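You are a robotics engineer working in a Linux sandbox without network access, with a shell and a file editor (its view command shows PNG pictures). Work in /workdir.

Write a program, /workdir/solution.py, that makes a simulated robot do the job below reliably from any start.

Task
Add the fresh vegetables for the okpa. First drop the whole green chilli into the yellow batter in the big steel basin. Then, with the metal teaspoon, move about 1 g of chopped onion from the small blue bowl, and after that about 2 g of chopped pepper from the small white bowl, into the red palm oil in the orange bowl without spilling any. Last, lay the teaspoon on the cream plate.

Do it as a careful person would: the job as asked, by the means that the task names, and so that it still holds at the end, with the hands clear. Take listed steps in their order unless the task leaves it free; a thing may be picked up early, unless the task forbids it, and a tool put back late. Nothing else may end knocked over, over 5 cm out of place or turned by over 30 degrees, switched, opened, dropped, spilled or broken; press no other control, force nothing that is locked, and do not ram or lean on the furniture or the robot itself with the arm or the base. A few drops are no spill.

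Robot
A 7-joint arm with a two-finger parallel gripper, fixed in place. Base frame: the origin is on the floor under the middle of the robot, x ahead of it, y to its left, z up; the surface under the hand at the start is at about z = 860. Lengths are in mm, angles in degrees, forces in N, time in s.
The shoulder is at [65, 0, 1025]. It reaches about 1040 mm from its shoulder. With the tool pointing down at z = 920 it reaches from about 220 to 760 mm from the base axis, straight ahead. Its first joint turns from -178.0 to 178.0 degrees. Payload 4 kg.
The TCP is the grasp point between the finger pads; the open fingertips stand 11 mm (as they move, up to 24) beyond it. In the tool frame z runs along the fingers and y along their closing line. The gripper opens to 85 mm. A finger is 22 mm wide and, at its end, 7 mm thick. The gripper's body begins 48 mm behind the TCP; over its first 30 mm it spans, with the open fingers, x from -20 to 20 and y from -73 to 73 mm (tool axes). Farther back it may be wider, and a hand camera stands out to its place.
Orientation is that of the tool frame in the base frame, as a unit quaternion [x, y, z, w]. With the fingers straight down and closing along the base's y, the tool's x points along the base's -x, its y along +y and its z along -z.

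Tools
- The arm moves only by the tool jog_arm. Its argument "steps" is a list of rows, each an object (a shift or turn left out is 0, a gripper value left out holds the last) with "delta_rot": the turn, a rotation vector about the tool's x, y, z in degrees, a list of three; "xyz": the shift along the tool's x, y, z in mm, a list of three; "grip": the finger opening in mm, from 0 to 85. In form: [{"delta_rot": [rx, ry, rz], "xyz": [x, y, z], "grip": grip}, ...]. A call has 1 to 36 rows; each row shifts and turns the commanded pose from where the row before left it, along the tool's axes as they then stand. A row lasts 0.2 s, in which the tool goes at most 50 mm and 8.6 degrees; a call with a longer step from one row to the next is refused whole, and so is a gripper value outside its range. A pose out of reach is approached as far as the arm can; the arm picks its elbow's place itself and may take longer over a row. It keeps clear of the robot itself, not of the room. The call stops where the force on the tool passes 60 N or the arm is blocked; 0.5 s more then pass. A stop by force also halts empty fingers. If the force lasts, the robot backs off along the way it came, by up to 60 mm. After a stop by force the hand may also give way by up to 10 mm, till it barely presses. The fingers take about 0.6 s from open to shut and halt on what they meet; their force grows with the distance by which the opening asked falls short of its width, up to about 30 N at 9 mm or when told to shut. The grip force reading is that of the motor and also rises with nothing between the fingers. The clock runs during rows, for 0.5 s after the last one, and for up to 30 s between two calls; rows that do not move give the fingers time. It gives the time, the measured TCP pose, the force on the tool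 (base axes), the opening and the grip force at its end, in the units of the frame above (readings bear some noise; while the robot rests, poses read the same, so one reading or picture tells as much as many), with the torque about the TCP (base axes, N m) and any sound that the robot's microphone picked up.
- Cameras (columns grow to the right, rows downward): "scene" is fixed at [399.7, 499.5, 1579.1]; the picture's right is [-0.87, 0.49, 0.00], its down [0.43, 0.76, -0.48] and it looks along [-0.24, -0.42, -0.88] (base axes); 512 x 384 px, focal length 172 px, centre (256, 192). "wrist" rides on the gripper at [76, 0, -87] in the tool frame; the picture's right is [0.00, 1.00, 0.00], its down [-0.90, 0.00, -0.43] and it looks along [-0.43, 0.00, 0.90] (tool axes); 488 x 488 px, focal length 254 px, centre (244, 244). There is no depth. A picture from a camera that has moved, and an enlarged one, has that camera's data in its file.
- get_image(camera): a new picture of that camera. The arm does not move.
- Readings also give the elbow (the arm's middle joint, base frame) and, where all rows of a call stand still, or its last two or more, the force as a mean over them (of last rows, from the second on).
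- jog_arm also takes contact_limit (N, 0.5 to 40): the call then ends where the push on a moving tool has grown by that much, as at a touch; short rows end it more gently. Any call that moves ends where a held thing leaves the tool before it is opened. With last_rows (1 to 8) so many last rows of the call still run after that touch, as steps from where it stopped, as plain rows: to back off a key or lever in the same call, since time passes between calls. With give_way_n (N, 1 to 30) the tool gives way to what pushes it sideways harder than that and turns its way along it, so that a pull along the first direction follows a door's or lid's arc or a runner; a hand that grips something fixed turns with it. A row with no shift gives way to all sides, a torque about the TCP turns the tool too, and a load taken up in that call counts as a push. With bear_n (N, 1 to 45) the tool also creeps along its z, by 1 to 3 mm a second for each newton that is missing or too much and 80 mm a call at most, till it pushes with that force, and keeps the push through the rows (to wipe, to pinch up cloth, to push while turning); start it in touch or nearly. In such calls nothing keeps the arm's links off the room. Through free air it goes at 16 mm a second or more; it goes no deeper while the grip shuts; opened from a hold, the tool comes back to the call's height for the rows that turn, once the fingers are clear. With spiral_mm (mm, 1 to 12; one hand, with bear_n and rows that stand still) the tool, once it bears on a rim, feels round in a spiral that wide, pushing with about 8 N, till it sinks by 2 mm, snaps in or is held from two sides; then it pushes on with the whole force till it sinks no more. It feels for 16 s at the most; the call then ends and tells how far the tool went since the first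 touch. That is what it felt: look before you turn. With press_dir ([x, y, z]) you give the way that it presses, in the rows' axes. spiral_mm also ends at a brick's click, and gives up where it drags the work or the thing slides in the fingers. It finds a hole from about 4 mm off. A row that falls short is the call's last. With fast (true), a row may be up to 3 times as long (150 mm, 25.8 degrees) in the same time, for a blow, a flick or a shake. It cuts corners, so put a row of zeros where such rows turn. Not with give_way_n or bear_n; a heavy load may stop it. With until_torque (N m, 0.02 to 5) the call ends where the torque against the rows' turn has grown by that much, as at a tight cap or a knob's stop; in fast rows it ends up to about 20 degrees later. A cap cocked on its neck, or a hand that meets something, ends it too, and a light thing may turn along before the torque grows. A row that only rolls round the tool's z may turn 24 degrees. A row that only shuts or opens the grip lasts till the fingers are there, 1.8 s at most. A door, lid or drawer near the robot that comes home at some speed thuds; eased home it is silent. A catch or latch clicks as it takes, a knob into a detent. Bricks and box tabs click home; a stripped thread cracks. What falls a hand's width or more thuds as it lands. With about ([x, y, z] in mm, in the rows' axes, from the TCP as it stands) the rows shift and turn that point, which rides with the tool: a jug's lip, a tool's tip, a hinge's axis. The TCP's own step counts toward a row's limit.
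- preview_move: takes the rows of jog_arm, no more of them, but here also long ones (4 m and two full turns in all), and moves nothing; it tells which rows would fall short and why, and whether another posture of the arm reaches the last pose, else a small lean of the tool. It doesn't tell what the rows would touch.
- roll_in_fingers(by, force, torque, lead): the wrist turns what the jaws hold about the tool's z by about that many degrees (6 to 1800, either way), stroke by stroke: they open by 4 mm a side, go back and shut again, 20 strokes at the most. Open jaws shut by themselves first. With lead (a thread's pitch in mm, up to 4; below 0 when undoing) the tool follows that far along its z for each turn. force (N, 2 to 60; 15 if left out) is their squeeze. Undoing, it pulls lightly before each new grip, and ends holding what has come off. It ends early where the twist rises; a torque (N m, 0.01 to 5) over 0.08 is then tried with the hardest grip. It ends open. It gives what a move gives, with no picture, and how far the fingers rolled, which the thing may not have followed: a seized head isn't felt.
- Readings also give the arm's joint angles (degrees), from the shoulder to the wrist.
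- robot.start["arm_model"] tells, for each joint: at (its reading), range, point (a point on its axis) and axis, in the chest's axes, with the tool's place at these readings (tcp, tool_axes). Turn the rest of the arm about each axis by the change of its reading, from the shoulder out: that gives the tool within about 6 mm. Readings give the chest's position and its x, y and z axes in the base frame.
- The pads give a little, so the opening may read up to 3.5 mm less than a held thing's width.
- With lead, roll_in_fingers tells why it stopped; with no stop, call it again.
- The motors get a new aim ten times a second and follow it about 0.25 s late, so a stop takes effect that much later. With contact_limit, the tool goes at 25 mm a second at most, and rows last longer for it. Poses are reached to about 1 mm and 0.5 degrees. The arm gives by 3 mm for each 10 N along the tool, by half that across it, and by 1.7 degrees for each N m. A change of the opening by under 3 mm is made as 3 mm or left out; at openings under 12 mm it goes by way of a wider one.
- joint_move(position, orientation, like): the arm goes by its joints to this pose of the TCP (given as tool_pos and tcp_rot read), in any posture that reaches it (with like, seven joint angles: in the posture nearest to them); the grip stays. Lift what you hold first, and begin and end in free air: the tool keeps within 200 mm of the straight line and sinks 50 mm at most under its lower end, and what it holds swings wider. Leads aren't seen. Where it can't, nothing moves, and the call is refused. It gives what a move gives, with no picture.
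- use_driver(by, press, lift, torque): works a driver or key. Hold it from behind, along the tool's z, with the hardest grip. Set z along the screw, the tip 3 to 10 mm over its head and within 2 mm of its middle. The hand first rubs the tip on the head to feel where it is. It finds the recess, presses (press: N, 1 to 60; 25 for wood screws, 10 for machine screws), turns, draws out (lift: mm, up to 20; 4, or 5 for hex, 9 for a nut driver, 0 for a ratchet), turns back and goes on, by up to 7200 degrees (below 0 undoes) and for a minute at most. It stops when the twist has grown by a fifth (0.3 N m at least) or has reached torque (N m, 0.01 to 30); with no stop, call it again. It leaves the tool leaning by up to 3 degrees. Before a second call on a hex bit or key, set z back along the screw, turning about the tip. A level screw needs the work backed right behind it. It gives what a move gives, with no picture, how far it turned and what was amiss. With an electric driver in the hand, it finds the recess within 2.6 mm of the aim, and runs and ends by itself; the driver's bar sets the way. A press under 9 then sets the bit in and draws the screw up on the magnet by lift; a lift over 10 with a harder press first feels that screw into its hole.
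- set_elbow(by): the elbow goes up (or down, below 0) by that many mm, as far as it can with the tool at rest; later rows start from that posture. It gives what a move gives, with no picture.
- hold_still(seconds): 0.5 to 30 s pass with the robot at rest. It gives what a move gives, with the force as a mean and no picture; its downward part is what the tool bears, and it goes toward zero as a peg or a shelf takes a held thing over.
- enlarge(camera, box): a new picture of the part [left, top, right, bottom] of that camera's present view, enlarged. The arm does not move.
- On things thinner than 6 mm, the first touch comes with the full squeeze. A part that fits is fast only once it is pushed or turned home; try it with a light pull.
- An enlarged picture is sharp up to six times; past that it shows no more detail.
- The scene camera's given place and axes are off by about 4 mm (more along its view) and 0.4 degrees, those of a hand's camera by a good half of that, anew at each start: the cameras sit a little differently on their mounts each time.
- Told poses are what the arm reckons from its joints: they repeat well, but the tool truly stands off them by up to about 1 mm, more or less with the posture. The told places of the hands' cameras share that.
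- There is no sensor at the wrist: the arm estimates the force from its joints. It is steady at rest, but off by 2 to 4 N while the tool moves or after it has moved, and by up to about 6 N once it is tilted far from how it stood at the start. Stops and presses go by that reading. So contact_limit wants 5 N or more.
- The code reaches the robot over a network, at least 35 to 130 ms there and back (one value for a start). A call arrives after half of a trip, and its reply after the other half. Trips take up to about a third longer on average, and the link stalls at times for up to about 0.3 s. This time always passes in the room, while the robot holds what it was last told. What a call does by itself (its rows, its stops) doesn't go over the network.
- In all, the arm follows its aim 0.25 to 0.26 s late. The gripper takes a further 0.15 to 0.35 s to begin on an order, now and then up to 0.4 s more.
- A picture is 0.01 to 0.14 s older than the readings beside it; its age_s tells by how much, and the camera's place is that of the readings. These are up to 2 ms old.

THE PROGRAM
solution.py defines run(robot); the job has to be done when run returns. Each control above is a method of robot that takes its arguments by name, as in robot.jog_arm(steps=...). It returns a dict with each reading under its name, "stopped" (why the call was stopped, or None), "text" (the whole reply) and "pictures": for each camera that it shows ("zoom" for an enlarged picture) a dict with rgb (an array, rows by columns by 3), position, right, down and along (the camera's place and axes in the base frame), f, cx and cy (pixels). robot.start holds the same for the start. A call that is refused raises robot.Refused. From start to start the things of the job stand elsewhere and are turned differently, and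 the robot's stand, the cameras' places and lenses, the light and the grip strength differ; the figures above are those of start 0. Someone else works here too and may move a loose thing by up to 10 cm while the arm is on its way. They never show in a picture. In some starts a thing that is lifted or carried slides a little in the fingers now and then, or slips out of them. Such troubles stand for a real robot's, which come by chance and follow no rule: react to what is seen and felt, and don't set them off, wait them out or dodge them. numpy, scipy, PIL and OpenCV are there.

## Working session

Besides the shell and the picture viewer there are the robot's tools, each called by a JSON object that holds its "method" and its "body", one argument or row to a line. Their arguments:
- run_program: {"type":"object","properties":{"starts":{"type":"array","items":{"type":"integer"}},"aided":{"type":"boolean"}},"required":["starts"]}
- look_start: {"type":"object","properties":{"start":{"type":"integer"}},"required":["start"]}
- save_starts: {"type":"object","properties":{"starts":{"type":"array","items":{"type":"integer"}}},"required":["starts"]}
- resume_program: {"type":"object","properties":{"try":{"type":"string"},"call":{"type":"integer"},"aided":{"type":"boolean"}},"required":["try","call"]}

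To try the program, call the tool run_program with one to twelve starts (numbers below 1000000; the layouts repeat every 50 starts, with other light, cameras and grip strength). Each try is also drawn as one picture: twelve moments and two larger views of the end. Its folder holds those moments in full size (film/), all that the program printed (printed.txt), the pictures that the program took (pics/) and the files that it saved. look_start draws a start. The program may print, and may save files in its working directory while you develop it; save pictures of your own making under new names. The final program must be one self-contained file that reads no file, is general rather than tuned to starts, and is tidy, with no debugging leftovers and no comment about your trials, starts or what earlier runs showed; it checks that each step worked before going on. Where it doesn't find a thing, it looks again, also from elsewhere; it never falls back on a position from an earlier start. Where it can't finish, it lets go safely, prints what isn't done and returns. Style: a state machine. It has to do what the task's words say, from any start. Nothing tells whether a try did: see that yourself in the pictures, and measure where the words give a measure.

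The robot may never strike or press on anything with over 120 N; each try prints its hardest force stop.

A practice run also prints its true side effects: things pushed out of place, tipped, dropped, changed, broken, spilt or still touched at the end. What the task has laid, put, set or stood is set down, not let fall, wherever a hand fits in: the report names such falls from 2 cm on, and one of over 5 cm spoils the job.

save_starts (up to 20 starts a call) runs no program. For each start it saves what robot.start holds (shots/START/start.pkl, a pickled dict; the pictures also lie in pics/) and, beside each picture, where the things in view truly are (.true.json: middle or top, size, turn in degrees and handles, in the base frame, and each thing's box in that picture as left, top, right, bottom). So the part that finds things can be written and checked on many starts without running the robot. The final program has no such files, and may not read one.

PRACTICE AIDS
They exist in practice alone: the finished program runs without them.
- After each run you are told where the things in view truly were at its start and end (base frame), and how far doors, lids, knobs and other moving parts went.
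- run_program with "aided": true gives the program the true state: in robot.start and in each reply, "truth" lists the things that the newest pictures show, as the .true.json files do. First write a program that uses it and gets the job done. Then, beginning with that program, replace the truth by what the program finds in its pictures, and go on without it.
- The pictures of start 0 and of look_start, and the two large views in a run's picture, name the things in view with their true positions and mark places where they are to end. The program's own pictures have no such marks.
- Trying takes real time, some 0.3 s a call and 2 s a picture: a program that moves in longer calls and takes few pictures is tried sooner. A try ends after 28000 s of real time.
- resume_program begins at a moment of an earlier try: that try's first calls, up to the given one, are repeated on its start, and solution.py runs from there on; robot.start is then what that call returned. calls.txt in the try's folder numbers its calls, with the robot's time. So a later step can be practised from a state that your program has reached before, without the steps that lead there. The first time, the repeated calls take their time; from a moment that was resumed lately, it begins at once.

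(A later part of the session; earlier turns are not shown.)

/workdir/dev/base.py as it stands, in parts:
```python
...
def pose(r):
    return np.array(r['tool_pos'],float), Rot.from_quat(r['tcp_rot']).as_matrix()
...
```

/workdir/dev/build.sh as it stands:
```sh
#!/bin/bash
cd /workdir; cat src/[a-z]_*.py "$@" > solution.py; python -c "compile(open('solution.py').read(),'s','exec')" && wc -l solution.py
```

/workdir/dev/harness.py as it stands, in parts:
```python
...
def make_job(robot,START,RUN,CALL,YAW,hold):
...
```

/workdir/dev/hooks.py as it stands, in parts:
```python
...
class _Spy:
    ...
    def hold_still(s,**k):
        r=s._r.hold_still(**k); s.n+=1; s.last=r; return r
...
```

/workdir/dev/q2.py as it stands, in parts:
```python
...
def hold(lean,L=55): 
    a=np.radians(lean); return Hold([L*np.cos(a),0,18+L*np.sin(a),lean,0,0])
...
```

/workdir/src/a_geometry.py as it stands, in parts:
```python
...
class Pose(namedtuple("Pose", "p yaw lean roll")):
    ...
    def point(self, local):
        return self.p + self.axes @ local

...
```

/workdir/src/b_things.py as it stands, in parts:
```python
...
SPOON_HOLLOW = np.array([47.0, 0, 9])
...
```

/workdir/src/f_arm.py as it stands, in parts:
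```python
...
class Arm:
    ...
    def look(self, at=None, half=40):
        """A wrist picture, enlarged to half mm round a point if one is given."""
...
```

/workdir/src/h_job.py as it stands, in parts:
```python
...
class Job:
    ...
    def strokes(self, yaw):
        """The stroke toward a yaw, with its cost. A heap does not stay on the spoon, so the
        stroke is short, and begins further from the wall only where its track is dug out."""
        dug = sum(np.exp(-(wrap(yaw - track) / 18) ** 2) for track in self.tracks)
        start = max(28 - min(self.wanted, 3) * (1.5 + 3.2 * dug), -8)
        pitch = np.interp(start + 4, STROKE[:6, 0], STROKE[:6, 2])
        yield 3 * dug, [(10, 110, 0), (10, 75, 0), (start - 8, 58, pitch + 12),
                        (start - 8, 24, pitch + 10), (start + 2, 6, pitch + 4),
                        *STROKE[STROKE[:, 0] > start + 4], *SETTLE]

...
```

```bash
cd /workdir; cat src/c_vision.py src/d_counter.py src/g_finder.py; head -c 600 src/i_weights.py; tail -c 400 src/i_weights.py; cat dev/story.sh dev/trace.py dev/hooks.py dev/harness.py; ls dev
```

```text
# ---------------------------------------------------------------- seeing

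CAMERA = np.array([76.0, 0, -87])
Mount = namedtuple("Mount", "place axes")


def edge_tensor(rgb):
    """Each pixel's edge direction as a vector at twice its angle, of length 1 if it is clear."""
    image = cv2.GaussianBlur(np.sqrt(rgb.astype(np.float32) + 6), (0, 0), 0.8)
    image -= 0.5 * cv2.GaussianBlur(image, (0, 0), 4)
    gx, gy = (cv2.Sobel(image, -1, *order) / 8 for order in ((1, 0), (0, 1)))
    xx, yy, xy = (gx * gx).mean(-1), (gy * gy).mean(-1), (gx * gy).mean(-1)
    weight = np.sqrt((xx + yy) / (xx + yy + 0.03)) / (xx + yy + 0.003)
    return np.dstack([yy - xx, -2 * xy]) * weight[..., None]


class View:
    """A picture with its camera's geometry. That of the wrist camera follows from the tool's
    pose and the camera's mount, and the hand hides the foot of its picture."""

    def __init__(self, picture, pose=None, mount=None):
        self.rgb = np.ascontiguousarray(picture["rgb"])
        self.f = picture["f"]
        self.centre = np.array([picture["cx"], picture["cy"]])
        self.size = np.array(self.rgb.shape[1::-1], float)
        self.pose = pose
        if pose is None:
            self.eye = np.array(picture["position"], float)
            self.axes = np.array([picture[key] for key in ("right", "down", "along")], float)
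        else:
            self.eye, self.axes = pose.point(mount.place), mount.axes @ pose.axes.T
            self.size[1] = min(self.size[1], self.centre[1] + 0.1 * self.f)
        smooth = cv2.GaussianBlur(self.rgb.astype(np.float32), (0, 0), 0.7)
        self.hsv = cv2.cvtColor(smooth, cv2.COLOR_RGB2HSV)
        self.tensors = {}

    def pixels(self, points):
        local = (points - self.eye) @ self.axes.T
        return self.centre + self.f * local[..., :2] / np.maximum(local[..., 2:], 1e-3)

    def rays(self, pixels):
        rays = np.c_[pixels - self.centre, np.full(len(pixels), self.f)] @ self.axes
        return rays / np.linalg.norm(rays, axis=1, keepdims=True)

    def sees(self, points):
        pixels = self.pixels(points)
        return np.all((pixels > 1) & (pixels < self.size - 1), -1)

    def scale(self, point):
        """Pixels to the mm at a point."""
        return self.f / np.linalg.norm(point - self.eye)

    def sample(self, image, points):
        grid = (self.pixels(points) - 0.5).astype(np.float32)
        return np.concatenate([cv2.remap(image, grid[i:i + 30000], None, cv2.INTER_LINEAR)
                               for i in range(0, len(grid), 30000)])

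    def tinted(self, tint):
        hue, saturation, value = np.moveaxis(self.hsv, -1, 0)
        return (ramp(abs(wrap(hue - tint.hue)), 1.3 * tint.spread, 0.7 * tint.spread)
                * ramp(saturation, tint.saturation - 0.07, tint.saturation + 0.07)
                * ramp(value, 15, 35))

    def edges(self, points, ways, blur):
        """How well an edge runs through each point along its way, from -1 to 1."""
        blur = max(0.7, round(blur, 1))
        if blur not in self.tensors:
            self.tensors[blur] = cv2.GaussianBlur(edge_tensor(self.rgb), (0, 0), blur)
        way = self.pixels(points + ways) - self.pixels(points)
        dx, dy = way[..., 0], way[..., 1]
        tensor = self.sample(self.tensors[blur], points)
        return ((tensor[..., 0] * (dx * dx - dy * dy) + tensor[..., 1] * 2 * dx * dy)
                / (dx * dx + dy * dy + 1e-9))


def climb(score, start, steps):
    """The nearby parameters at which score, which takes them in rows, is highest."""
    simplex = start + np.vstack([0 * np.array(steps), np.diag(steps)])
    best = minimize(lambda q: -score(q[None])[0], start, method="Nelder-Mead",
                    options=dict(initial_simplex=simplex, xatol=0.03, fatol=1e-4))
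    return best.x, -best.fun


def fit_mount(picture, pose):
    """The wrist camera's place and axes on the tool, by the faces of the wide open fingers."""
    view = View(picture)
    corners = np.array([(11, 44.4, -26), (11, 44.4, 8.3), (11, 49.3, 8.3), (11, 49.3, -26)])
    sides = np.roll(corners, -1, 0) - corners
    points = np.vstack([corners + part * sides for part in np.linspace(0.15, 0.85, 8)])
    ways = np.tile(np.sign(sides), (8, 1))
    points, ways = (np.vstack([part, part * (1, -1, 1)]) for part in (points, ways))

    def score(q, blur):
        seen = view.eye + (points - q[:, None]) @ pose.axes.T
        return view.edges(seen, ways @ pose.axes.T, blur).mean(1)

    span = np.arange(-6, 6.1, 0.6)
    tries = CAMERA + lattice(span, span, 1.5 * span)
    place, quality = climb(lambda q: score(q, 0.7), tries[np.argmax(score(tries, 1))], (0.5,) * 3)
    return Mount(place if quality > 0.5 else CAMERA, view.axes @ pose.axes)


def dish_likeness(view, dish, places):
    """How much the colours at each place look like the dish, and how much of it is in view."""
    (rim, top), (fill, level) = dish.wall[-1], dish.fill
    radii, heights = np.array(dish.wall).T
    side = 0.86 * rim
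    rings = (circle(side, np.interp(side, radii, heights), 16),
             np.vstack([circle(0.75 * fill, level, 10), circle(0.35 * fill, level, 4)]),
             circle(rim + 12, top, 16))
    rings = [places[:, None] + ring for ring in rings]
    seen = [view.sees(ring) for ring in rings]
    value = np.ascontiguousarray(view.hsv[..., 2])
    ground = np.where(seen[2], view.sample(value, rings[2]), np.inf)
    ground = np.sort(ground, 1)[np.arange(len(places)), seen[2].sum(1) // 3][:, None]

    def share(tint, k):
        if tint is PALE:
            dull = ramp(view.hsv[..., 1], 0.42, 0.3)
            match = ramp(view.sample(value, rings[k]) / (ground + 3), 1.25, 1.8) \
                * view.sample(dull, rings[k])
        else:
            match = view.sample(view.tinted(tint), rings[k])
        return (match * seen[k]).sum(1) / np.maximum(seen[k].sum(1), 1)

    likeness = (share(dish.wall_tint, 0) * np.sqrt(share(dish.fill_tint, 1))
                * (1 - share(dish.wall_tint, 2)))
    return likeness, np.min([part.mean(1) for part in seen], 0)


def dish_places(views, dish, places, count=1):
    """The places that look most like the dish in all the views together, with their scores."""
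    total, weight = np.zeros(len(places)), np.full(len(places), 0.1)
    for view in views:
        near = view.sees(places + 20 * UP)
        if near.any():
            likeness, seen = dish_likeness(view, dish, places[near])
            total[near] += likeness * seen ** 2
            weight[near] += seen ** 2
    score, found = total / weight, []
    for _ in range(count):
        best = np.argmax(score)
        found.append((places[best], score[best]))
        score = np.where(apart(places, places[best]) < 100, 0, score)
    return found


def fit_rim(view, dish, place):
    """The dish's place from the edge of its rim, and how well that edge shows."""
    rim, top = dish.wall[-1]
    spokes = circle(1, 0, 120)
    spokes = spokes[view.sees(place + top * UP + rim * spokes)]
    if len(spokes) < 50:
        return place, 0.0
    ways = np.cross(UP, spokes)

    def score(q, blur):
        points = (place + top * UP + (q * (1, 1, 0))[:, None]
                  + (rim + np.clip(q[:, 2], -2.5, 2.5))[:, None, None] * spokes)
        return view.edges(points, ways, blur * view.scale(place)).mean(1)

    span = np.linspace(-0.3, 0.3, 25) * rim
    tries = lattice(span, span, (-1.5, 1))
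    q = tries[np.argmax(score(tries, rim / 57))]
    q, quality = climb(lambda q: score(q, 0.5), q, (1, 1, 1))
    return place + q * (1, 1, 0), quality


def find_dish(views, dish, places):
    """The dish's place by its colours and its rim, and how well the rim shows."""
    fits = [(likeness, *fit_rim(view, dish, place))
            for place, likeness in dish_places(views, dish, places, 2) for view in views]
    return max(fits, key=lambda fit: fit[0] + fit[2])[1:]


def find_chillies(view):
    """Each green patch of the chilli's shape, as (misfit, place, yaw)."""
    mask = (view.tinted(GREEN) > 0.3).astype(np.uint8)
    mask = cv2.morphologyEx(mask, cv2.MORPH_CLOSE, np.ones((3, 3)))
    count, labels, stats, _ = cv2.connectedComponentsWithStats(mask)
    found = []
    for label in range(1, count):
        if stats[label, cv2.CC_STAT_AREA] < 12:
            continue
        rays = view.rays(np.argwhere(labels == label)[:, ::-1] + 0.5)
        if rays[:, 2].max() > -0.3:
            continue
        points = view.eye + rays * (TABLE + CHILLI_HEIGHT - view.eye[2]) / rays[:, 2:]
        spread, axes = np.linalg.eigh(np.cov(points[:, :2].T))
        width, length = 3.5 * np.sqrt(np.maximum(spread, 1e-3))
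        hue = np.median(view.hsv[labels == label, 0])
        misfit = np.linalg.norm([np.log(length / 61) / 0.35, np.log(width / 16) / 0.7,
                                 (hue - 99) / 25])
        if misfit < 1:
            found.append((misfit, above(points.mean(0), 0), bearing(axes[:, 1])))
    return found


def spoon_score(view, outline, origins, axes, blur):
    """How well the spoon's outline shows, for each of its poses."""
    points, ways = (np.einsum("nij,kj->nki", axes, part) for part in outline)
    return view.edges(origins[:, None] + points, ways, blur * view.scale(origins[0])).mean(1)


def spoon_guesses(view, places, count):
    """Places and yaws, in the area of the given places, where the spoon may lie."""
    places = places[view.sees(places)]
    if not len(places):
        return []
    cell = 2.0
    xs, ys = (np.arange(low - 80, high + 80, cell)
              for low, high in zip(places.min(0)[:2], places.max(0)[:2]))
    ground = lattice(xs, ys, [places[0, 2] + 9]).reshape(len(xs), len(ys), 3)
    plan, seen = view.sample(view.rgb, ground), view.sees(ground)
    light = np.log(plan.min(-1).astype(np.float32) + 20)
    shine = np.clip(light - cv2.GaussianBlur(light, (0, 0), 9), -0.3, 0.3)
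    layers = np.dstack([cv2.GaussianBlur(edge_tensor(plan), (0, 0), 0.7), shine])
    layers = cv2.split(layers * cv2.erode(seen.astype(np.float32), np.ones((7, 7)))[..., None])
    points, ways = spoon_outline(2)
    flanks = points + 7 * np.sign(points) * (0, 1, 0)
    best, yaws = np.full(seen.shape, -1.0), np.zeros(seen.shape)
    for yaw in np.arange(0, 360, 5.0):
        edge, flank, middle = (tuple(np.rint(p @ turn(yaw).T / cell + 40).astype(int).T[:2])
                               for p in (points, flanks, points * (1, 0.4, 1)))
        twice = heading(2 * (90 - yaw - bearing(ways)))
        stamp = np.zeros((81, 81, 3), np.float32)
        np.add.at(stamp, edge, twice)
        np.add.at(stamp, flank, -0.5 * twice)
        np.add.at(stamp, middle, (0, 0, 0.5))
        score = sum(cv2.filter2D(layer, -1, part) for layer, part in zip(layers, cv2.split(stamp)))
        yaws[score > best] = yaw
        best = np.maximum(best, score)
    guesses = []
    for _ in range(count):
        at = np.unravel_index(np.argmax(best), best.shape)
        guesses.append((ground[at] - 9 * UP, yaws[at]))
        best[apart(ground, ground[at]) < 15] = -1
    return guesses


def fit_spoon(view, place, yaw, span=4):
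    """The lying spoon's place, yaw and roll near a guess, and how well its outline shows."""
    outline = spoon_outline(2)

    def score(q, blur):
        return spoon_score(view, outline, place + q[:, :3] * (1, 1, 0),
                           turn(yaw + q[:, 2], 0, q[:, 3]), blur) - (q[:, 3] / 40) ** 4

    shifts = np.arange(-span, span + 0.1, 1.0)
    tries = lattice(shifts, shifts, np.arange(-6, 6.1, 1.0), (-10, 0, 10))
    scores = np.concatenate([score(part, 0.5) for part in np.array_split(tries, len(shifts))])
    q, quality = max((climb(lambda q: score(q, 0.3), q, (0.7, 0.7, 0.7, 6))
                      for q in tries[np.argsort(-scores)[:3]]), key=lambda fit: fit[1])
    return place + q[:3] * (1, 1, 0), yaw + q[2], q[3], quality


def find_spoons(view, places):
    """Each metal spoon that may lie at one of the places, as (misfit, place, yaw)."""
    found = []
    for guess in spoon_guesses(view, places, 4):
        place, yaw, _, quality = fit_spoon(view, *guess)
        spine = place + (SPOON_EDGE * (1, 0, 1)) @ turn(yaw).T
        plastic = view.sample(view.tinted(PINK), spine[None]).mean() > 0.5
        if quality > 0.48 and not plastic:
            found.append((1 - quality, place, yaw))
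    return found


def find_propped_spoon(views, place, dishes):
    """The spoon in, on or against a dish near a place, as its place, yaw, pitch and roll in one
    row, and how well it shows. Its handle counts most, for its hollow may be buried."""
    points, ways = spoon_outline(1.5)
    kept = (points[:, 0] < 25) | (np.arange(len(points)) % 3 == 0)
    outline = points[kept], ways[kept]

    def score(q, blur):
        axes = turn(*q[:, 3:].T)
        return np.mean([spoon_score(view, outline, q[:, :3], axes, blur) for view in views], 0)

    span = np.arange(-112, 113, 3.5)
    places, tries = above(place, 0) + lattice(span, span, [0]), []
    for yaw in range(0, 360 * bool(views), 4):
        heights, pitches = resting(places, yaw, dishes)
        q = np.c_[places + np.outer(heights, UP), np.full(len(places), yaw), pitches, 0 * pitches]
        q = q[heights > 2]
        if len(q):
            scores = score(q, 1.4)
            tries += [(scores[k], *q[k]) for k in np.argsort(-scores)[:3]]
    fits = [climb(lambda q: score(q, 0.4) - (q[:, 5] / 60) ** 2, np.array(q), (1, 1, 3, 1, 2, 8))
            for _, *q in sorted(tries)[-16:]]
    return max(fits, key=lambda fit: fit[1], default=(None, 0))


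class Hold:
    """How the spoon sits in the fingers: the place of its hollow in the tool's frame, the
    tool's lean at which it lies level, its skew and its roll. Rows of these give many holds."""

    def __init__(self, values):
        self.values = np.asarray(values, float)
        self.hollow, self.lean, skew, self.roll = self.values[..., :3], *self.values.T[3:]
        self.axes = np.swapaxes(turn(0, -self.lean, 180), -1, -2) @ turn(skew, 0, self.roll)
        self.tip = self.point(SPOON_TIP)

    def point(self, local):
        return self.hollow + self.axes @ (local - SPOON_HOLLOW)

    @property
    def pinch(self):
        """Where the handle passes between the pads, in the tool's frame."""
        back, front = self.point(SPOON_HANDLE[2]), self.point(SPOON_HANDLE[3])
        return back + (front - back) * back[..., :1] / (back - front)[..., :1]


def fit_hold(view, hold, reach):
    """The hold within reach mm of an earlier one, and how well the spoon's outline shows."""
    outline = spoon_outline(1.5)

    def score(q, blur):
        holds = Hold(q)
        origins = view.pose.p + holds.point(TCP) @ view.pose.axes.T
        side, depth = holds.pinch.T[1:]
        change = (((q - hold.values) / (3, 6, 4, 3, 6, 20)) ** 2).sum(1)
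        doubt = ((side / 2) ** 2 + ((depth - 15) / 7) ** 4 + (q[:, 4] / 8) ** 2
                 + 2 * change / (1 + change))
        return spoon_score(view, outline, origins, view.pose.axes @ holds.axes, blur) - doubt / 50
< truncated lines 328-362 >
...                          for at, a, b in self.PARTS], 0), 1.06, 0.98)

    def density(self, plan):
        red, green, blue = cv2.split(np.log(plan.astype(np.float32) + 12))
        light = 0.6 * red + 0.2 * green + 0.2 * blue
        x = np.dstack([np.tanh(7 * (light - cv2.GaussianBlur(light, (0, 0), 2.5))),
                       1.5 * (light - np.average(light, weights=self.mask)),
                       1.5 * (red - green), 2 * (blue - green)]) * self.mask[..., None]
        for weights, (size, ins, outs, stride) in zip(self.weights, self.LAYERS):
            padded = np.pad(x, ((size // 2,), (size // 2,), (0,)))
            patches = sliding_window_view(padded, (size, size, ins))[::stride, ::stride]
            y = patches.reshape(*patches.shape[:2], -1) @ weights[:-1] + weights[-1]
            y = np.maximum(y, 0) if outs > 1 else y
            x = x + y if (ins, stride) == (outs, 1) else y
        return x

    def count(self, view, hold):
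        """How many pieces are on the spoon, and how many of them on its front."""
        smooth, maps = cv2.GaussianBlur(view.rgb, (0, 0), 0.6), []
        for shift, side in lattice((-1, 0, 1), (-1, 1)):
            local = self.plan * (1, side, 1) + (shift, shift, 0) - SPOON_HOLLOW
            points = view.pose.p + (hold.hollow + local @ hold.axes.T) @ view.pose.axes.T
            maps.append(self.density(cv2.resize(view.sample(smooth, points), (80, 120))))
        density = np.mean(maps, 0)
        return density.sum(), density[:self.FRONT_ROWS].sum()


# ---------------------------------------------------------------- finding things

CLEAR_RIM, CLEAR_SPOON, CLEAR_HOLD, CLEAR_PROP = 0.6, 0.55, 0.5, 0.45


class Finder:
    """Keeps track of where things are, and seeks them when they are not there."""

    def __init__(self, arm, planner):
        self.arm, self.planner = arm, planner
        span = np.arange(-1140, 1141, 12)
        table = lattice(span, span, [TABLE])
        self.table = table[(arm.radius(table) > 150) & (arm.radius(table) < 1020)]
        room = arm.look_from_room()
        self.middle = np.median([arm.azimuth(dish_places([room], dish, self.table)[0][0])
                                 for dish in DISHES])
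        self.lies = {}

    def views_of(self, places, distance, inward=0):
        """Whole and enlarged pictures from over those of the places that the arm gets to."""
        arm, views = self.arm, []
        twist = 90 * np.sign(arm.pose.yaw - arm.azimuth(arm.pose.p))
        for place in places:
            with suppress(NoWay):
                self.planner.face(place, [arm.azimuth(place) + twist], distance)
                views += [arm.look(), arm.look(place - inward * heading(arm.azimuth(place)), 200)]
        return views

    def survey(self, offset=0):
        """Go over the whole table and note where the dishes stand."""
        arm = self.arm
        stops = self.middle + offset + np.array([-48, -16, 16, 48])
        if arm.azimuth(arm.pose.p) > self.middle:
            stops = stops[::-1]
        views = self.views_of([above(arm.shoulder + (520 + 4 * offset) * heading(stop), 0)
                               for stop in stops], 470, 150) + [arm.look_from_room()]
        for dish in DISHES:
            self.planner.dishes[dish] = find_dish(views, dish, self.table)[0]
        return views

    def outlooks(self, place):
        """Sets of pictures, from ever further afield, in which to seek a thing last seen there."""
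        if place is not None:
            side = 90 * heading(self.arm.azimuth(place) + 90)
            yield self.views_of([place - side, place + side], 410)
        yield self.survey()
        yield self.survey(16)

    def guesses(self, thing, views):
        """The few likeliest places and yaws of the chilli or the spoon within the arm's reach."""
        limit = 900 if thing is Thing.CHILLI else 720
        within = self.table[self.arm.radius(self.table) < limit]
        found = [find for view in views for find in
                 (find_chillies(view) if thing is Thing.CHILLI else find_spoons(view, within))]
        kept = []
        for _, place, yaw in sorted(found, key=lambda find: find[0]):
            if self.arm.radius(place) < limit and all(apart(place, at) > 30 for at, _ in kept):
                kept.append((place, yaw))
        return kept[:3]

    def candidates(self, thing):
        """Places and yaws that are worth a close look, beginning where the thing last lay."""
        place = None
        if thing in self.lies:
            place, yaw = self.lies[thing]
            yield place, yaw
        for views in self.outlooks(place):
            yield from self.guesses(thing, views)

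    def dish_is_there(self, dish, view):
        """Whether the picture shows the dish about where it stood; its place is then updated."""
        place, quality = fit_rim(view, dish, self.planner.dishes[dish])
        if quality > CLEAR_RIM:
            self.planner.dishes[dish] = place
        return quality > CLEAR_RIM

    def seek_dish(self, dish):
        for views in self.outlooks(self.planner.dishes[dish]):
            place, quality = find_dish(views + [self.arm.look_from_room()], dish, self.table)
            if quality > CLEAR_RIM:
                self.planner.dishes[dish] = place
                return
        raise Missing(f"the {dish.name} was not found")

    def chilli(self):
        """The chilli's place and yaw, seen from close by."""
        arm = self.arm
        for guess, _ in self.candidates(Thing.CHILLI):
            with suppress(NoWay):
                self.planner.face(guess)
                found = find_chillies(arm.look(guess, 170))
                for misfit, place, yaw in sorted(found, key=lambda find: find[0]):
                    if misfit < 0.7 and arm.radius(place) < 900:
                        self.lies[Thing.CHILLI] = place, yaw
                        return place, yaw
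        raise Missing("the chilli was not found")

    def spoon_lies_near(self, guess, yaw):
        """Whether a close look shows the spoon flat on the table there; its lie is then noted."""
        with suppress(NoWay):
            yaw = self.arm.yaw_at(guess, yaw)
            self.planner.face(guess, [yaw])
            place, yaw, _, quality = fit_spoon(self.arm.look(guess, 90), guess, yaw, 12)
            if quality > CLEAR_SPOON and all(apart(place, middle) > dish.wall[0][0]
                                             for dish, middle in self.planner.dishes.items()):
                self.lies[Thing.SPOON] = place, yaw
                return True
        return False

    def spoon(self):
        """The metal spoon's place and yaw on the table, seen from close by."""
        if any(self.spoon_lies_near(*guess) for guess in self.candidates(Thing.SPOON)):
            return self.lies[Thing.SPOON]
        raise Missing("the teaspoon was not found")

    def propped_spoon(self):
        """The place, yaw and pitch of a fallen spoon, if it has come to rest on a dish."""
        place, yaw = self.lies[Thing.SPOON]
        if self.spoon_lies_near(place, yaw):
            return None
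        for side in 80 * heading(self.arm.azimuth(place) + np.array([90, 0])):
            views = self.views_of([place - side, place + side], 350)
            for dish in DISHES:
                any(self.dish_is_there(dish, view) for view in views[::2])
            if any(self.spoon_lies_near(*guess) for guess in self.guesses(Thing.SPOON, views)):
                return None
            q, quality = find_propped_spoon(views[1::2], place, self.planner.dishes)
            if quality > CLEAR_PROP and (q[2] > TABLE + 2.5 or abs(q[4]) > 4):
                return q[:3], q[3], q[4]
        return None


# ---------------------------------------------------------------- the counter's weights

WEIGHT_STEPS = (0.00708, 0.0271, 0.0127, 0.0124, 0.0136, 0.0208, 0.000208)
WEIGHTS = """
@c9HO{RRR71^fB~{2&GXCjSou3i<>0@$CovCjB=R4F~W3=?(|}3I7rz3=i@I-3k3b0tWQ)`v>|A{{#vY7XAwc2JQg;`|lL|B-$+=
{Q}+j@Cpg*{Pi0)1rq5774yvr0{!y*_y+O`3iJB@7W@MZ1oZ~~3JMkgAH5nB?E=&G_x26q`S%nd^cCt05%JCS{s0607X<nR81MM<
81(=N3;PTE3>F>&BFhd1=mXpN0qh6n|N09B+Y{^x`5YSg{QCa`0RZ~_9_<kF9{2?Y`vMUG0RkZaAo>IQ`~&j;5Cj782>tx%&k^<m
wFL_w0`30!2K590;uilL1pEX7{QUs`>fZbP0O~du5dZN7@Eiv675^7E6Z``P1T8$l`ReZM1Lq<7`VA7|@c;Y&_Wc9?|K0-v=*S!u
{sYz$^cM*0`}ikGs;d0_yYm|{rvy-{{aUD{r~{|{saC0=l=iy
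|NQ>`0RjI20ssF3;{pHs0s{mD{{jR4{{;U5=m!J?0|Nj11ONmE1pfd6_xAht{sI8<`~d&<`UC#{>j3}<0R8_000I62{Qv?2?*9J(
0{a6000II30RI94@dg0^|NZ{<1N{U4{Qm#}<NyNy0RsR70RRC50{{R4_Wk|%015{A`2zg{2L}E9?gRh-{{jE_0RRI60Q~?2;{pQ(
1pWE=2Ll2K2>1jA-~Ivk0|*BP{{Q~{00#X4?EV4y0RsjJ{s8|000sX4^Y-}l`33+0{Qdd&^8Ww(?FIx800aU30{j5~`uhX_?g0P(
0RR2}0RjF1{{sI29*crZtVSt9S+m1n)?;2^e!Gn;!6G0iQ?AWiz*19W00
"""
#!/bin/bash
grep -E "^[A-Z]|pieces|stopped|stroke" runs/$1/log.txt | sed -E 's/ load .*//; s/^ +pieces (#[0-9]+) \[ *([-0-9.]+) +([-0-9.]+) *\].*/\1=\2\/\3/; s/^ +stroke (\S+) (\S+)/<\1@\2>/; s/^ +(#[0-9]+).*(stopped[^;]{0,50}).*/[\1 \2]/' | tr '\n' ' ' | python -c "
import sys,re
s=sys.stdin.read()
s=re.sub(r'SCOOP <(\S+)> COUNT #\d+=(\S+)/\S+ #(\d+)=(\S+)/(\S+)',lambda m:'%s:%.1f,%.1f%s'%(m[1],abs(float(m[2])),abs(float(m[4])),'h'*(float(m[5])>=.3))+('#'+m[3])*(abs(float(m[2])-float(m[4]))>.8),s)
s=re.sub(r' (POUR|PUT_BACK) RECOUNT #(\d+)=(\S+)/\S+',lambda m:'+-'[m[1]!='POUR']+('(left %s #%s)'%(m[3],m[2]))*(abs(float(m[3]))>.3),s)
print(s.replace('SURVEY PICK_CHILLI DROP_CHILLI ','').replace('_SPOON','').replace('NEXT_PORTION','||').replace('SET_DOWN PICK','regrip'))"
_Job=Job
def _wrapfn(name,fmt):
    f=globals()[name]
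    def g(*a,**k):
        r=f(*a,**k); log('    '+name,fmt(r,a)); return r
    globals()[name]=g
def _holdfmt(r,a):
    h,q=r; t=SPY.truth.get('teaspoon'); pose=a[0].pose; o=pose.point(h.point(np.array([0,0,7.])))
    ax=pose.axes@h.axes
    return '#%d %s q%.2f depth %.0f | err %s pitch %.0f/%s'%(SPY.n,np.round(h.values).astype(int),q,h.pinch[2],t and np.round((o-t['centre'])@pose.axes).astype(int),np.degrees(np.arcsin(-ax[2,0])),t and t['tilt'])
_wrapfn('fit_hold',_holdfmt)
_dit=Finder.dish_is_there
def _dit2(s,dish,view):
    p,q=fit_rim(view,dish,s.planner.dishes[dish]); t=SPY.truth.get(dish.name)
    log('    rim',dish.name,'%.2f'%q,t and np.round(p-t['centre'],1)[:2]); return _dit(s,dish,view)
Finder.dish_is_there=_dit2
for _s in State:
    _n=_s.name.lower()
    if hasattr(Job,_n):
        def _mk(n,f):
            def g(s):
                log(n.upper(),'load',s.load,list(s.added.values())); SPY.tag=n; return f(s)
            return g
        setattr(Job,_n,_mk(_n,getattr(Job,_n)))
def run(robot):
    global SPY
    SPY=_Spy(robot); np.set_printoptions(suppress=True); j=Job(SPY); _pk.dump(tuple(j.arm.mount),open('mount.pkl','wb')); j.run()
_wrapfn('fit_spoon',lambda r,a:'r%.0f q%.2f'%r[2:]+(' err %s tilt %s'%(np.round(r[0]-SPY.truth['teaspoon']['centre'],1),SPY.truth['teaspoon']['tilt']) if 'teaspoon' in SPY.truth else ''))
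_wrapfn('find_propped_spoon',lambda r,a:'%s q%.2f'%(None if r[0] is None else r[0].round(),r[1])+(' true %s %s %s'%tuple(SPY.truth['teaspoon'][k] for k in ('centre','yaw','tilt')) if 'teaspoon' in SPY.truth else ''))

_pos=Job.pieces_on_spoon
def _pos2(s):
    r=_pos(s); log('    pieces #%d'%SPY.n,np.round(r,2),s.planner.hold.values.round(2).tolist()); return r
Job.pieces_on_spoon=_pos2
_steer=Job.steer
def _steer2(s,dish,way,**k):
    if k=={'mm':14}: log('    stroke',round(way[0][0]-2),round(s.yaw))
    return _steer(s,dish,way,**k)
Job.steer=_steer2


# ================= dev hooks
import pickle as _pk, time as _time
_LOG=open('log.txt','w')
def log(*a): print(*a,file=_LOG,flush=True)
class _Spy:
    def __init__(s,robot):
        s._r=robot; s.start=robot.start; s.Refused=robot.Refused; s.n=0; s.truth={}; s.last=robot.start; s.tag=''; s._t(robot.start)
    def _t(s,r):
        for t in r.get('truth') or []: s.truth[t['name']]=t
    def jog_arm(s,**k):
        r=s._r.jog_arm(**k); s.n+=1; s.last=r
        y,p,ro=Rotation.from_quat(r['tcp_rot']).as_euler('ZYX',degrees=True)
        log('  #%d t%.1f rows %d'%(s.n,r['t'],len(k['steps'])),np.round(r['tool_pos']).astype(int),'%d %d %d'%(y,-p,wrap(ro-180)),'F',np.round(r['contact_force']).astype(int),'w',r['grip_width'],'j',np.round(r['joint angles']).astype(int)[[0,1,2,6]],r['stopped'] or '',[x for x in r if 'reach' in x or 'sound' in x or 'heard' in x] or '')
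        return r
    def joint_move(s,**k):
        r=s._r.joint_move(**k); s.n+=1; s.last=r; log('  #%d joint_move t%.1f'%(s.n,r['t']),np.round(r['joint angles']).astype(int),r['stopped']); return r
    def hold_still(s,**k):
        r=s._r.hold_still(**k); s.n+=1; s.last=r; return r
    def preview_move(s,**k):
        r=s._r.preview_move(**k); s.n+=1
        if 'would fall short' in r: log('  #%d preview short'%s.n)
        return r
    def _pic(s,r):
        s.n+=1; s._t(r); pic=dict(list(r['pictures'].values())[0]); pic.pop('rgb')
        _pk.dump(dict(pic=pic,truth=r.get('truth'),p=s.last['tool_pos'],q=s.last['tcp_rot'],tag=s.tag),open('v%03d.pkl'%s.n,'wb'))
        log('  #%d picture'%s.n); return r
    def get_image(s,**k): return s._pic(s._r.get_image(**k))
    def enlarge(s,**k): return s._pic(s._r.enlarge(**k))
    def __getattr__(s,n): return getattr(s._r,n)
import glob as _g
def make_job(robot,START,RUN,CALL,YAW,hold):
    global SPY
    SPY=_Spy(robot); np.set_printoptions(suppress=True,linewidth=150)
    j=Job.__new__(Job); a=j.arm=Arm.__new__(Arm); a.robot=SPY; a.opening=0; st=_pk.load(open('/workdir/shots/%d/start.pkl'%START,'rb'))
    a.shoulder=np.array(st["arm_model"]["point"][0])*(1,1,0)+st["chest position"]; a.lens=st["pictures"]["wrist"]; a.mount=Mount(*_pk.load(open('/workdir/runs/'+RUN+'/mount.pkl','rb'))); a.read(robot.start,YAW)
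    _A=globals()['Arm']; globals()['Arm']=lambda r:a; Job.__init__(j,SPY); globals()['Arm']=_A
    T={}
    for n in range(1,CALL+1):
        try: d=_pk.load(open('/workdir/runs/%s/v%03d.pkl'%(RUN,n),'rb'))
        except OSError: continue
        for t in d['truth'] or []: T[t['name']]=t
    for d in DISHES: j.planner.dishes[d]=above(T[d.name]['centre'],0)
    j.chilli_added=True; j.held=Thing.SPOON; j.hold_clear=True; j.planner.carry(Hold(hold)); j.source=BLUE_BOWL; j.yaw=YAW
    return j
base.py
build.sh
c1.py
c2.py
c3.py
cnt.py
collect.py
drop.py
ds.py
e1.py
e5.py
ev.py
exp1.py
exp2.py
exp3.py
exp4.py
fit.py
ft.py
g1.py
h1.py
h10.py
h11.py
h2.py
h3.py
h4.py
h5.py
h6.py
h7.py
h8.py
h9.py
harness.py
hooks.py
kin.py
l1.py
l2.py
l3.py
l4.py
lab.py
label.py
lib.py
load.py
m.png
m0.png
m1.png
m2.png
mass.py
mkw.py
mont.py
mv.py
net.py
ov0.png
ov1.png
ov2.png
overview.py
p1.py
p2.py
p3.py
p4.py
p5.py
p6.py
q1.py
q2.py
q3.py
q4.py
queue.txt
rect.py
res1.py
res10.py
res11.py
res2.py
res3.py
res4.py
res5.py
res5b.py
res5c.py
res6.py
res7.py
res8.py
res9.py
seq.py
show.py
slips.py
stats.py
story.sh
syn.py
t1.py
t2.py
t3.py
t4.py
t5.py
t6.py
t7.py
t8.py
t9.py
tall.py
trace.py
v1.py
v2.py
v3.py
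v4.py
v5.py
weigh.py
zc.py
zs.py
```

```bash
cd /workdir; sed -i 's/\*STROKE\[STROKE\[:, 0\] > start + 4\], \*SETTLE\]/*STROKE[STROKE[:, 0] > min(start + 4, 24)], *SETTLE]/' src/h_job.py; grep -n "STROKE\[STROKE" src/h_job.py; ls runs | tail -12; grep -n -A14 "#134 " runs/100_start60/log.txt | cut -c1-200 | head -40; cat dev/show.py; python dev/show.py 400 3 100_start60:135,138,139,141,142,145
```

```text
338:                        *STROKE[STROKE[:, 0] > min(start + 4, 24)], *SETTLE]
097_start2
098_start57
099_start2
099_start57
099_start61
099_start63
100_start51
100_start53
100_start54
100_start56
100_start58
100_start60
211:  #134 t196.2 rows 3 [257 513 955] 2 17 0 F [-2  0  1] w 6.8 j [ 73  34 -10 -88]  
212-  #135 picture
213-    fit_hold #135 [48  0 34 18  0  0] q0.68 depth 18 | err [ 1  0 -1] pitch 1/3
214-    rim blue bowl 0.86 [0.6 0.1]
215-  #136 t198.9 rows 7 [298 515 954] 2 -26 0 F [-1  1  0] w 6.8 j [ 47  54 -22 -59]  
216-    stroke 23 3
217-  #137 t202.1 rows 12 [284 515 944] 2 23 0 F [-1  2 -2] w 6.4 j [ 76  35  -5 -91]  
218-COUNT load None [3]
219-  #138 picture
220-    fit_hold #138 [46 -1 35 20  0  3] q0.60 depth 18 | err [ 2  0 -1] pitch -3/5
221-    fit_hold #138 [46 -1 35 20  0  3] q0.60 depth 18 | err [ 2  0 -1] pitch -3/5
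222-  #139 picture
223-    pieces #139 [4.2  0.01] [46.24, -0.56, 35.2, 20.02, 0.24, 2.51]
224-  #140 t207.0 rows 11 [266 514 985] 2 33 0 F [-2  1 -2] w 6.4 j [  86   32    1 -100]  
225-  #141 picture
exec(open('/workdir/dev/load.py').read())
# usage: show.py SIZE COLS run:n,n,n ...
T=[]; size=int(sys.argv[1])
for a in sys.argv[3:]:
    run,ns=a.split(':'); run='runs/'+run
    vs=sorted(int(g.split('/v')[-1][:-4]) for g in glob.glob(run+'/v*.pkl'))
    pngs=[f for f in sorted(glob.glob(run+'/pics/*.png'),key=lambda f:int(f.split('/')[-1].split('_')[0]))][-len(vs):]
    F=dict(zip(vs,pngs))
    for n in map(int,ns.split(',')):
        im=cv2.imread(F[n])
        if 'wrist' in F[n]: im=im[0:340,74:414]
        im=cv2.resize(im,(size,size),interpolation=cv2.INTER_AREA); cv2.putText(im,str(n),(2,14),0,.5,(0,255,255),1); T.append(im)
sheet(T,int(sys.argv[2]))Traceback (most recent call last):
  File "/workdir/dev/show.py", line 10, in <module>
    im=cv2.imread(F[n])
                  ~^^^
KeyError: 145
```

View /workdir/dev/m.png

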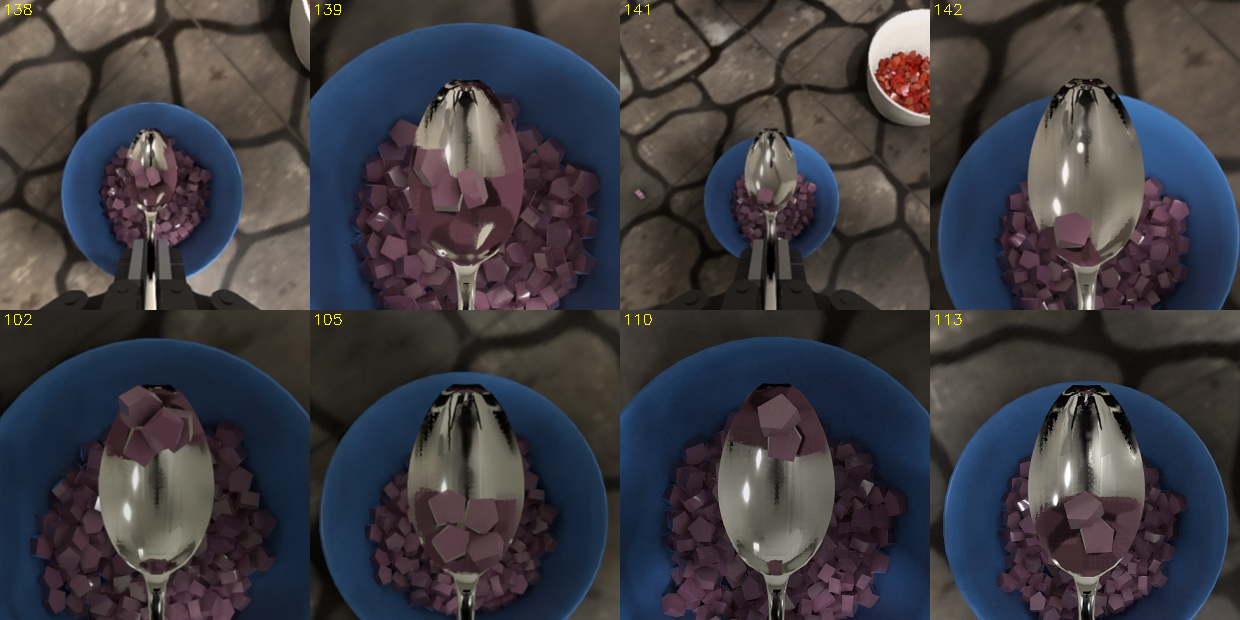

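```bash
cd /workdir; cat dev/res11.py | head -40; sed -n 195,260p runs/100_start60/log.txt | cut -c1-170; ls shots | tr '\n' ' '
```

```text
def trial(j,D,yaws,start=11,mm=14,deg=8,stroke=STROKE,back=True,depth=6):
    a=j.arm
    pitch=np.interp(start+4,stroke[:6,0],stroke[:6,2]); stroke=stroke.copy(); stroke[:,1]=np.maximum(stroke[:,1],depth)
    way=[(10,110,0),(10,75,0),(start-8,58,pitch+12),(start-8,24,pitch+10),(start+2,depth,pitch+4),*stroke[stroke[:,0]>min(start+4,24)],*SETTLE]
    w=None
    while not w: w=j.approach(D,[way],lambda y:abs(wrap(y-yaws))/5)
    j.steer(D,w[:2]); j.steer(D,w[2:-3],mm=mm,deg=deg); yaw=j.yaw
    a.rest(); n=j.pieces_on_spoon()
    if n[0]>.5 and back:
        j.steer(D,[(5,69,0),(-15,42,30),(-20,40,48),(-20,48,62),(-10,90,40),(15,115,0)],mm=20,deg=6)
    return '%d:%.1f'%(yaw,n[0])
def setup(robot):
    j=make_job(robot,2,'089_start2',250,Rotation.from_quat(robot.start['tcp_rot']).as_euler('ZYX',degrees=True)[0],[55,0,30,12.5,0,0])
    j.arm.pose=j.arm.pose._replace(yaw=j.arm.azimuth(j.arm.pose.p)+wrap(j.arm.pose.yaw-j.arm.azimuth(j.arm.pose.p)-robot.start['joint angles'][6])+robot.start['joint angles'][6])
    j.planner.dishes[WHITE_BOWL]=np.array([431.,361,860]); j.planner.dishes[BLUE_BOWL]=np.array([184.,634,860])
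    return j
def three(j,**k): print(k,' '.join(trial(j,WHITE_BOWL,y,**k) for y in (-55,94,-15)))
def wait(j,s):
    for _ in range(int(s//30)): j.arm.robot.hold_still(seconds=30)
def run(robot):
    j=setup(robot)
    q=open('/workdir/dev/queue.txt').read().split('\n'); open('/workdir/dev/queue.txt','w').write('\n'.join(q[1:])); print(q[0]); exec(q[0])
def setup(robot):
    s=57 if robot.start['t']>155 else 2
    j=make_job(robot,s%50,'089_start%d'%s,250,Rotation.from_quat(robot.start['tcp_rot']).as_euler('ZYX',degrees=True)[0],[55,0,30,12.5,0,0])
    j.arm.pose=j.arm.pose._replace(yaw=j.arm.azimuth(j.arm.pose.p)+wrap(j.arm.pose.yaw-j.arm.azimuth(j.arm.pose.p)-robot.start['joint angles'][6])+robot.start['joint angles'][6])
    j.arm.lens=_pk.load(open('/workdir/shots/%d/start.pkl'%s,'rb'))["pictures"]["wrist"]
    return j
def slices(j,yaws,starts,**k):
    for y in yaws:
        out=[]
        for s in starts:
            try:
                if j.arm.wound: j.arm.straighten()
                r=trial(j,WHITE_BOWL,y,start=s,back=False,**k); out.append('%d>%s'%(s,r))
                if float(r.split(':')[1])>.5:
                    while not j.approach(OIL_BOWL,[((15,115,-14),(5,87,0),(-20,48,76))]): pass
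                    j.steer(OIL_BOWL,((-15,42,30),(-20,40,48),(-20,48,70),(-10,90,40),(15,115,0)),mm=25,deg=7)
            except Trouble as t: print(t); j.recover()
        print(' '.join(out))
    pieces #123 [2.14 0.  ] [48.43, -0.47, 35.22, 18.87, 0.56, 1.92]
POUR load 2 [1]
  #125 t180.4 rows 15 [553 308 976] -54 32 0 F [-3  1 -2] w 6.8 j [  54   44   12 -105]  
  #126 t181.7 rows 3 [550 317 968] -54 19 0 F [-1  1  0] w 6.8 j [ 46  42   7 -98]  
  #127 picture
    fit_hold #127 [49  0 33 18  1  0] q0.75 depth 18 | err [ 1  0 -2] pitch -1/3
    rim orange bowl 0.89 [0.2 0.1]
  #128 t186.9 rows 17 [581 272 989] -53 -58 0 F [1 0 2] w 6.8 j [ -1  63 -20 -67]  
  #129 t190.6 rows 11 [556 307 995] -54 17 0 F [0 1 0] w 6.8 j [ 43  41   4 -96]  
RECOUNT load 2 [1]
  #130 picture
    fit_hold #130 [48  0 33 18  0  0] q0.80 depth 18 | err [ 0  0 -2] pitch -0/3
  #131 picture
    pieces #131 [0.01 0.01] [48.46, -0.45, 33.18, 17.73, 0.28, -0.04]
SCOOP load 0 [3]
  #133 t195.0 rows 15 [256 514 988] 2 17 0 F [0 0 0] w 6.8 j [ 73  32 -10 -87]  
  #134 t196.2 rows 3 [257 513 955] 2 17 0 F [-2  0  1] w 6.8 j [ 73  34 -10 -88]  
  #135 picture
    fit_hold #135 [48  0 34 18  0  0] q0.68 depth 18 | err [ 1  0 -1] pitch 1/3
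    rim blue bowl 0.86 [0.6 0.1]
  #136 t198.9 rows 7 [298 515 954] 2 -26 0 F [-1  1  0] w 6.8 j [ 47  54 -22 -59]  
    stroke 23 3
  #137 t202.1 rows 12 [284 515 944] 2 23 0 F [-1  2 -2] w 6.4 j [ 76  35  -5 -91]  
COUNT load None [3]
  #138 picture
    fit_hold #138 [46 -1 35 20  0  3] q0.60 depth 18 | err [ 2  0 -1] pitch -3/5
    fit_hold #138 [46 -1 35 20  0  3] q0.60 depth 18 | err [ 2  0 -1] pitch -3/5
  #139 picture
    pieces #139 [4.2  0.01] [46.24, -0.56, 35.2, 20.02, 0.24, 2.51]
  #140 t207.0 rows 11 [266 514 985] 2 33 0 F [-2  1 -2] w 6.4 j [  86   32    1 -100]  
  #141 picture
    fit_hold #141 [46  0 36 20  0  2] q0.68 depth 19 | err [ 0 -1 -1] pitch -14/14
  #142 picture
    pieces #142 [1.03 0.  ] [45.94, -0.35, 35.68, 20.07, 0.15, 2.06]
PUT_BACK load 2 [3]
  #144 t209.7 rows 3 [263 536 976] -17 33 0 F [-1  0 -2] w 6.4 j [  88   43    4 -109]  
  #145 t211.8 rows 4 [254 538 948] -17 19 0 F [-2 -1  0] w 6.4 j [  80   42   -1 -104]  
  #146 picture
    fit_hold #146 [46  0 36 20  0  2] q0.65 depth 19 | err [ 1  1 -1] pitch 0/3
    rim blue bowl 0.86 [-0.2  0.2]
  #147 t216.3 rows 16 [310 523 990] -17 -55 0 F [2 1 1] w 6.4 j [ 34  62 -27 -69]  
  #148 t219.1 rows 11 [267 535 995] -17 20 0 F [0 0 0] w 6.4 j [  78   40   -3 -101]  
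RECOUNT load 2 [3]
  #149 picture
    fit_hold #149 [46  0 36 20  0  2] q0.61 depth 19 | err [ 2  0 -1] pitch 0/3
  #150 picture
    pieces #150 [0. 0.] [46.05, -0.35, 35.83, 20.37, 0.3, 1.58]
SCOOP load 0 [3]
  #152 t224.1 rows 18 [355 453 990] 112 20 0 F [0 2 2] w 6.4 j [ 16  38 -53  47]  
  #153 t225.5 rows 3 [355 454 955] 112 20 0 F [0 1 1] w 6.4 j [ 17  40 -52  46]  
  #154 picture
    fit_hold #154 [45 -1 37 21  0  0] q0.60 depth 19 | err [ 1  0 -1] pitch 1/5
    fit_hold #154 [45 -1 37 21  0  0] q0.60 depth 19 | err [ 1  0 -1] pitch 1/5
    rim blue bowl 0.86 [-0.1  0.1]
  #155 t229.7 rows 7 [340 493 953] 112 -22 0 F [-1  1 -1] w 6.4 j [ 60  56 -27  35]  
    stroke 23 113
  #156 t232.9 rows 12 [346 480 943] 112 26 0 F [2 1 2] w 6.4 j [ 16  42 -52  50]  
COUNT load None [3]
  #157 picture
    fit_hold #157 [45 -1 38 21  1 -1] q0.64 depth 20 | err [1 0 1] pitch -6/8
  #158 picture
    pieces #158 [2.19 0.83] [44.85, -0.61, 37.58, 20.62, 0.87, -1.33]
  #159 t236.3 rows 11 [352 463 987] 112 34 0 F [2 0 1] w 6.4 j [  5  42 -60  56]  
  #160 picture
    fit_hold #160 [43 -1 38 24  0 -1] q0.62 depth 19 | err [1 0 0] pitch -11/13
  #161 picture
0 1 10 11 12 13 14 15 16 17 18 19 2 20 21 22 23 24 25 26 27 28 29 3 30 31 32 33 34 4 5 57 6 7 8 9 
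```

```bash
cd /workdir; cat > dev/res12.py <<'E'
def run(robot):
    j=make_job(robot,10,'100_start60',136,2,[46.24, -0.56, 35.2, 20.02, 0.24, 2.51])
    a=j.arm; hold=j.planner.hold
    for k in range(6):
        a.look(a.pose.point(hold.point(SPOON_HOLLOW + (4, 0, 0))), 60)
        a.robot.hold_still(seconds=0.5)
E
dev/build.sh dev/hooks.py dev/harness.py dev/res12.py; sed -n 135,140p runs/100_start60/calls.txt | cut -c1-150
```

```text
1725 solution.py
135 196.4 s get_image
136 198.9 s jog_arm
137 202.1 s jog_arm
138 202.2 s get_image
139 204.0 s enlarge
140 207.0 s jog_arm
```

{"method": "resume_program", "body": {
  "try": "100_start60",
  "call": 137,
  "aided": true
}}

```text
start 60: the program ran to its end; ended at 211 s after 13 calls; force stops 0; side effects: teaspoon is still touched; picture: runs/101_start60/film.png
truly, at the start (base frame, mm): chilli pepper middle [193.0, 629.0, 866.0], turned -51.0 degrees; steel basin middle [672.0, 561.0, 910.0], turned -45.0 degrees; teaspoon middle [315.0, 257.0, 867.0], turned 177.0 degrees; blue bowl middle [327.0, 516.0, 884.0], turned -57.0 degrees; orange bowl middle [594.0, 255.0, 893.0], turned -45.0 degrees; white bowl middle [468.0, 374.0, 884.0], turned 38.0 degrees; cream plate middle [655.0, -8.0, 879.0], turned 37.0 degrees
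truly, at the end (base frame, mm): steel basin middle [672.0, 561.0, 910.0], turned -45.0 degrees; teaspoon middle [293.0, 516.0, 923.0], turned 3.0 degrees; blue bowl middle [329.0, 517.0, 884.0], turned -57.0 degrees; orange bowl middle [594.0, 255.0, 893.0], turned -45.0 degrees; white bowl middle [468.0, 374.0, 884.0], turned 38.0 degrees; cream plate middle [655.0, -8.0, 879.0], turned 37.0 degrees; small green bowl middle [346.0, 785.0, 878.0], turned -45.0 degrees; wooden stirring stick middle [35.0, 643.0, 866.0], turned -45.0 degrees; wrapped seasoning cube middle [275.0, 834.0, 865.0], turned -33.0 degrees; wrapped seasoning cube middle [301.0, 870.0, 865.0], turned 36.0 degrees; okpa tin middle [99.0, 834.0, 891.0], turned -45.0 degrees; ladle middle [325.0, 962.0, 904.0], turned -37.0 degrees
truly, parts that move: top counter drawer slides from 0 (shut) to 475 (open) mm: 0 at the start, 0 to 0 on the way, 0 at the end; second counter drawer slides from 0 (shut) to 475 (open) mm: 0 at the start, 0 to 0 on the way, 0 at the end; third counter drawer slides from 0 (shut) to 475 (open) mm: 0 at the start, 0 to 0 on the way, 0 at the end; left counter cupboard door turns from 0 (shut) to 108 (open) degrees: 0 at the start, 0 to 0 on the way, 0 at the end
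```

```bash
cd /workdir; python dev/show.py 300 3 101_start60:1,3,5,7,9,11
```

```text
Traceback (most recent call last):
  File "/workdir/dev/show.py", line 10, in <module>
    im=cv2.imread(F[n])
                  ~^^^
KeyError: 3
```

View /workdir/dev/m.png

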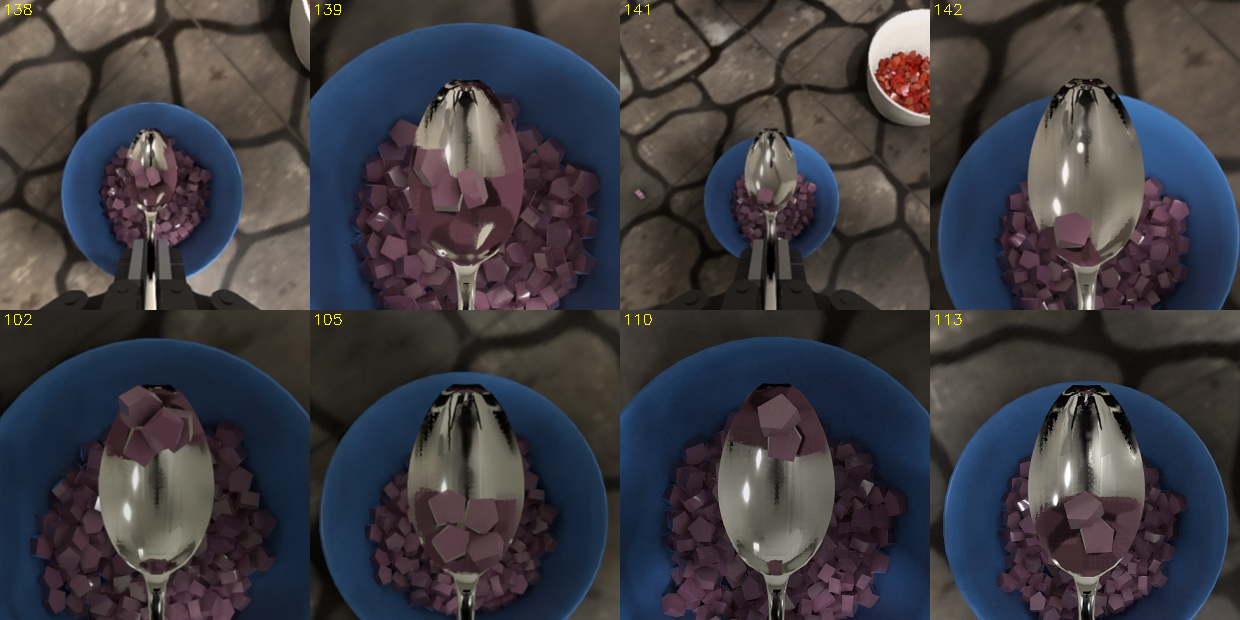

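```bash
cd /workdir; ls runs/101_start60 runs/101_start60/pics | tr '\n' ' '; N=$(ls runs/101_start60/v*.pkl | sed -E 's/.*v0*([0-9]+).pkl/\1/' | tr '\n' ',' | sed 's/,$//'); python dev/show.py 300 3 101_start60:$N
```

```text
runs/101_start60: calls.txt film film.png log.txt pics printed.txt solution.py v001.pkl v002.pkl v004.pkl v006.pkl v008.pkl v010.pkl v012.pkl  runs/101_start60/pics: 164_scene.json 164_scene.png 165_zoom.json 165_zoom.png 167_zoom.json 167_zoom.png 169_zoom.json 169_zoom.png 171_zoom.json 171_zoom.png 173_zoom.json 173_zoom.png 175_zoom.json 175_zoom.png 
```

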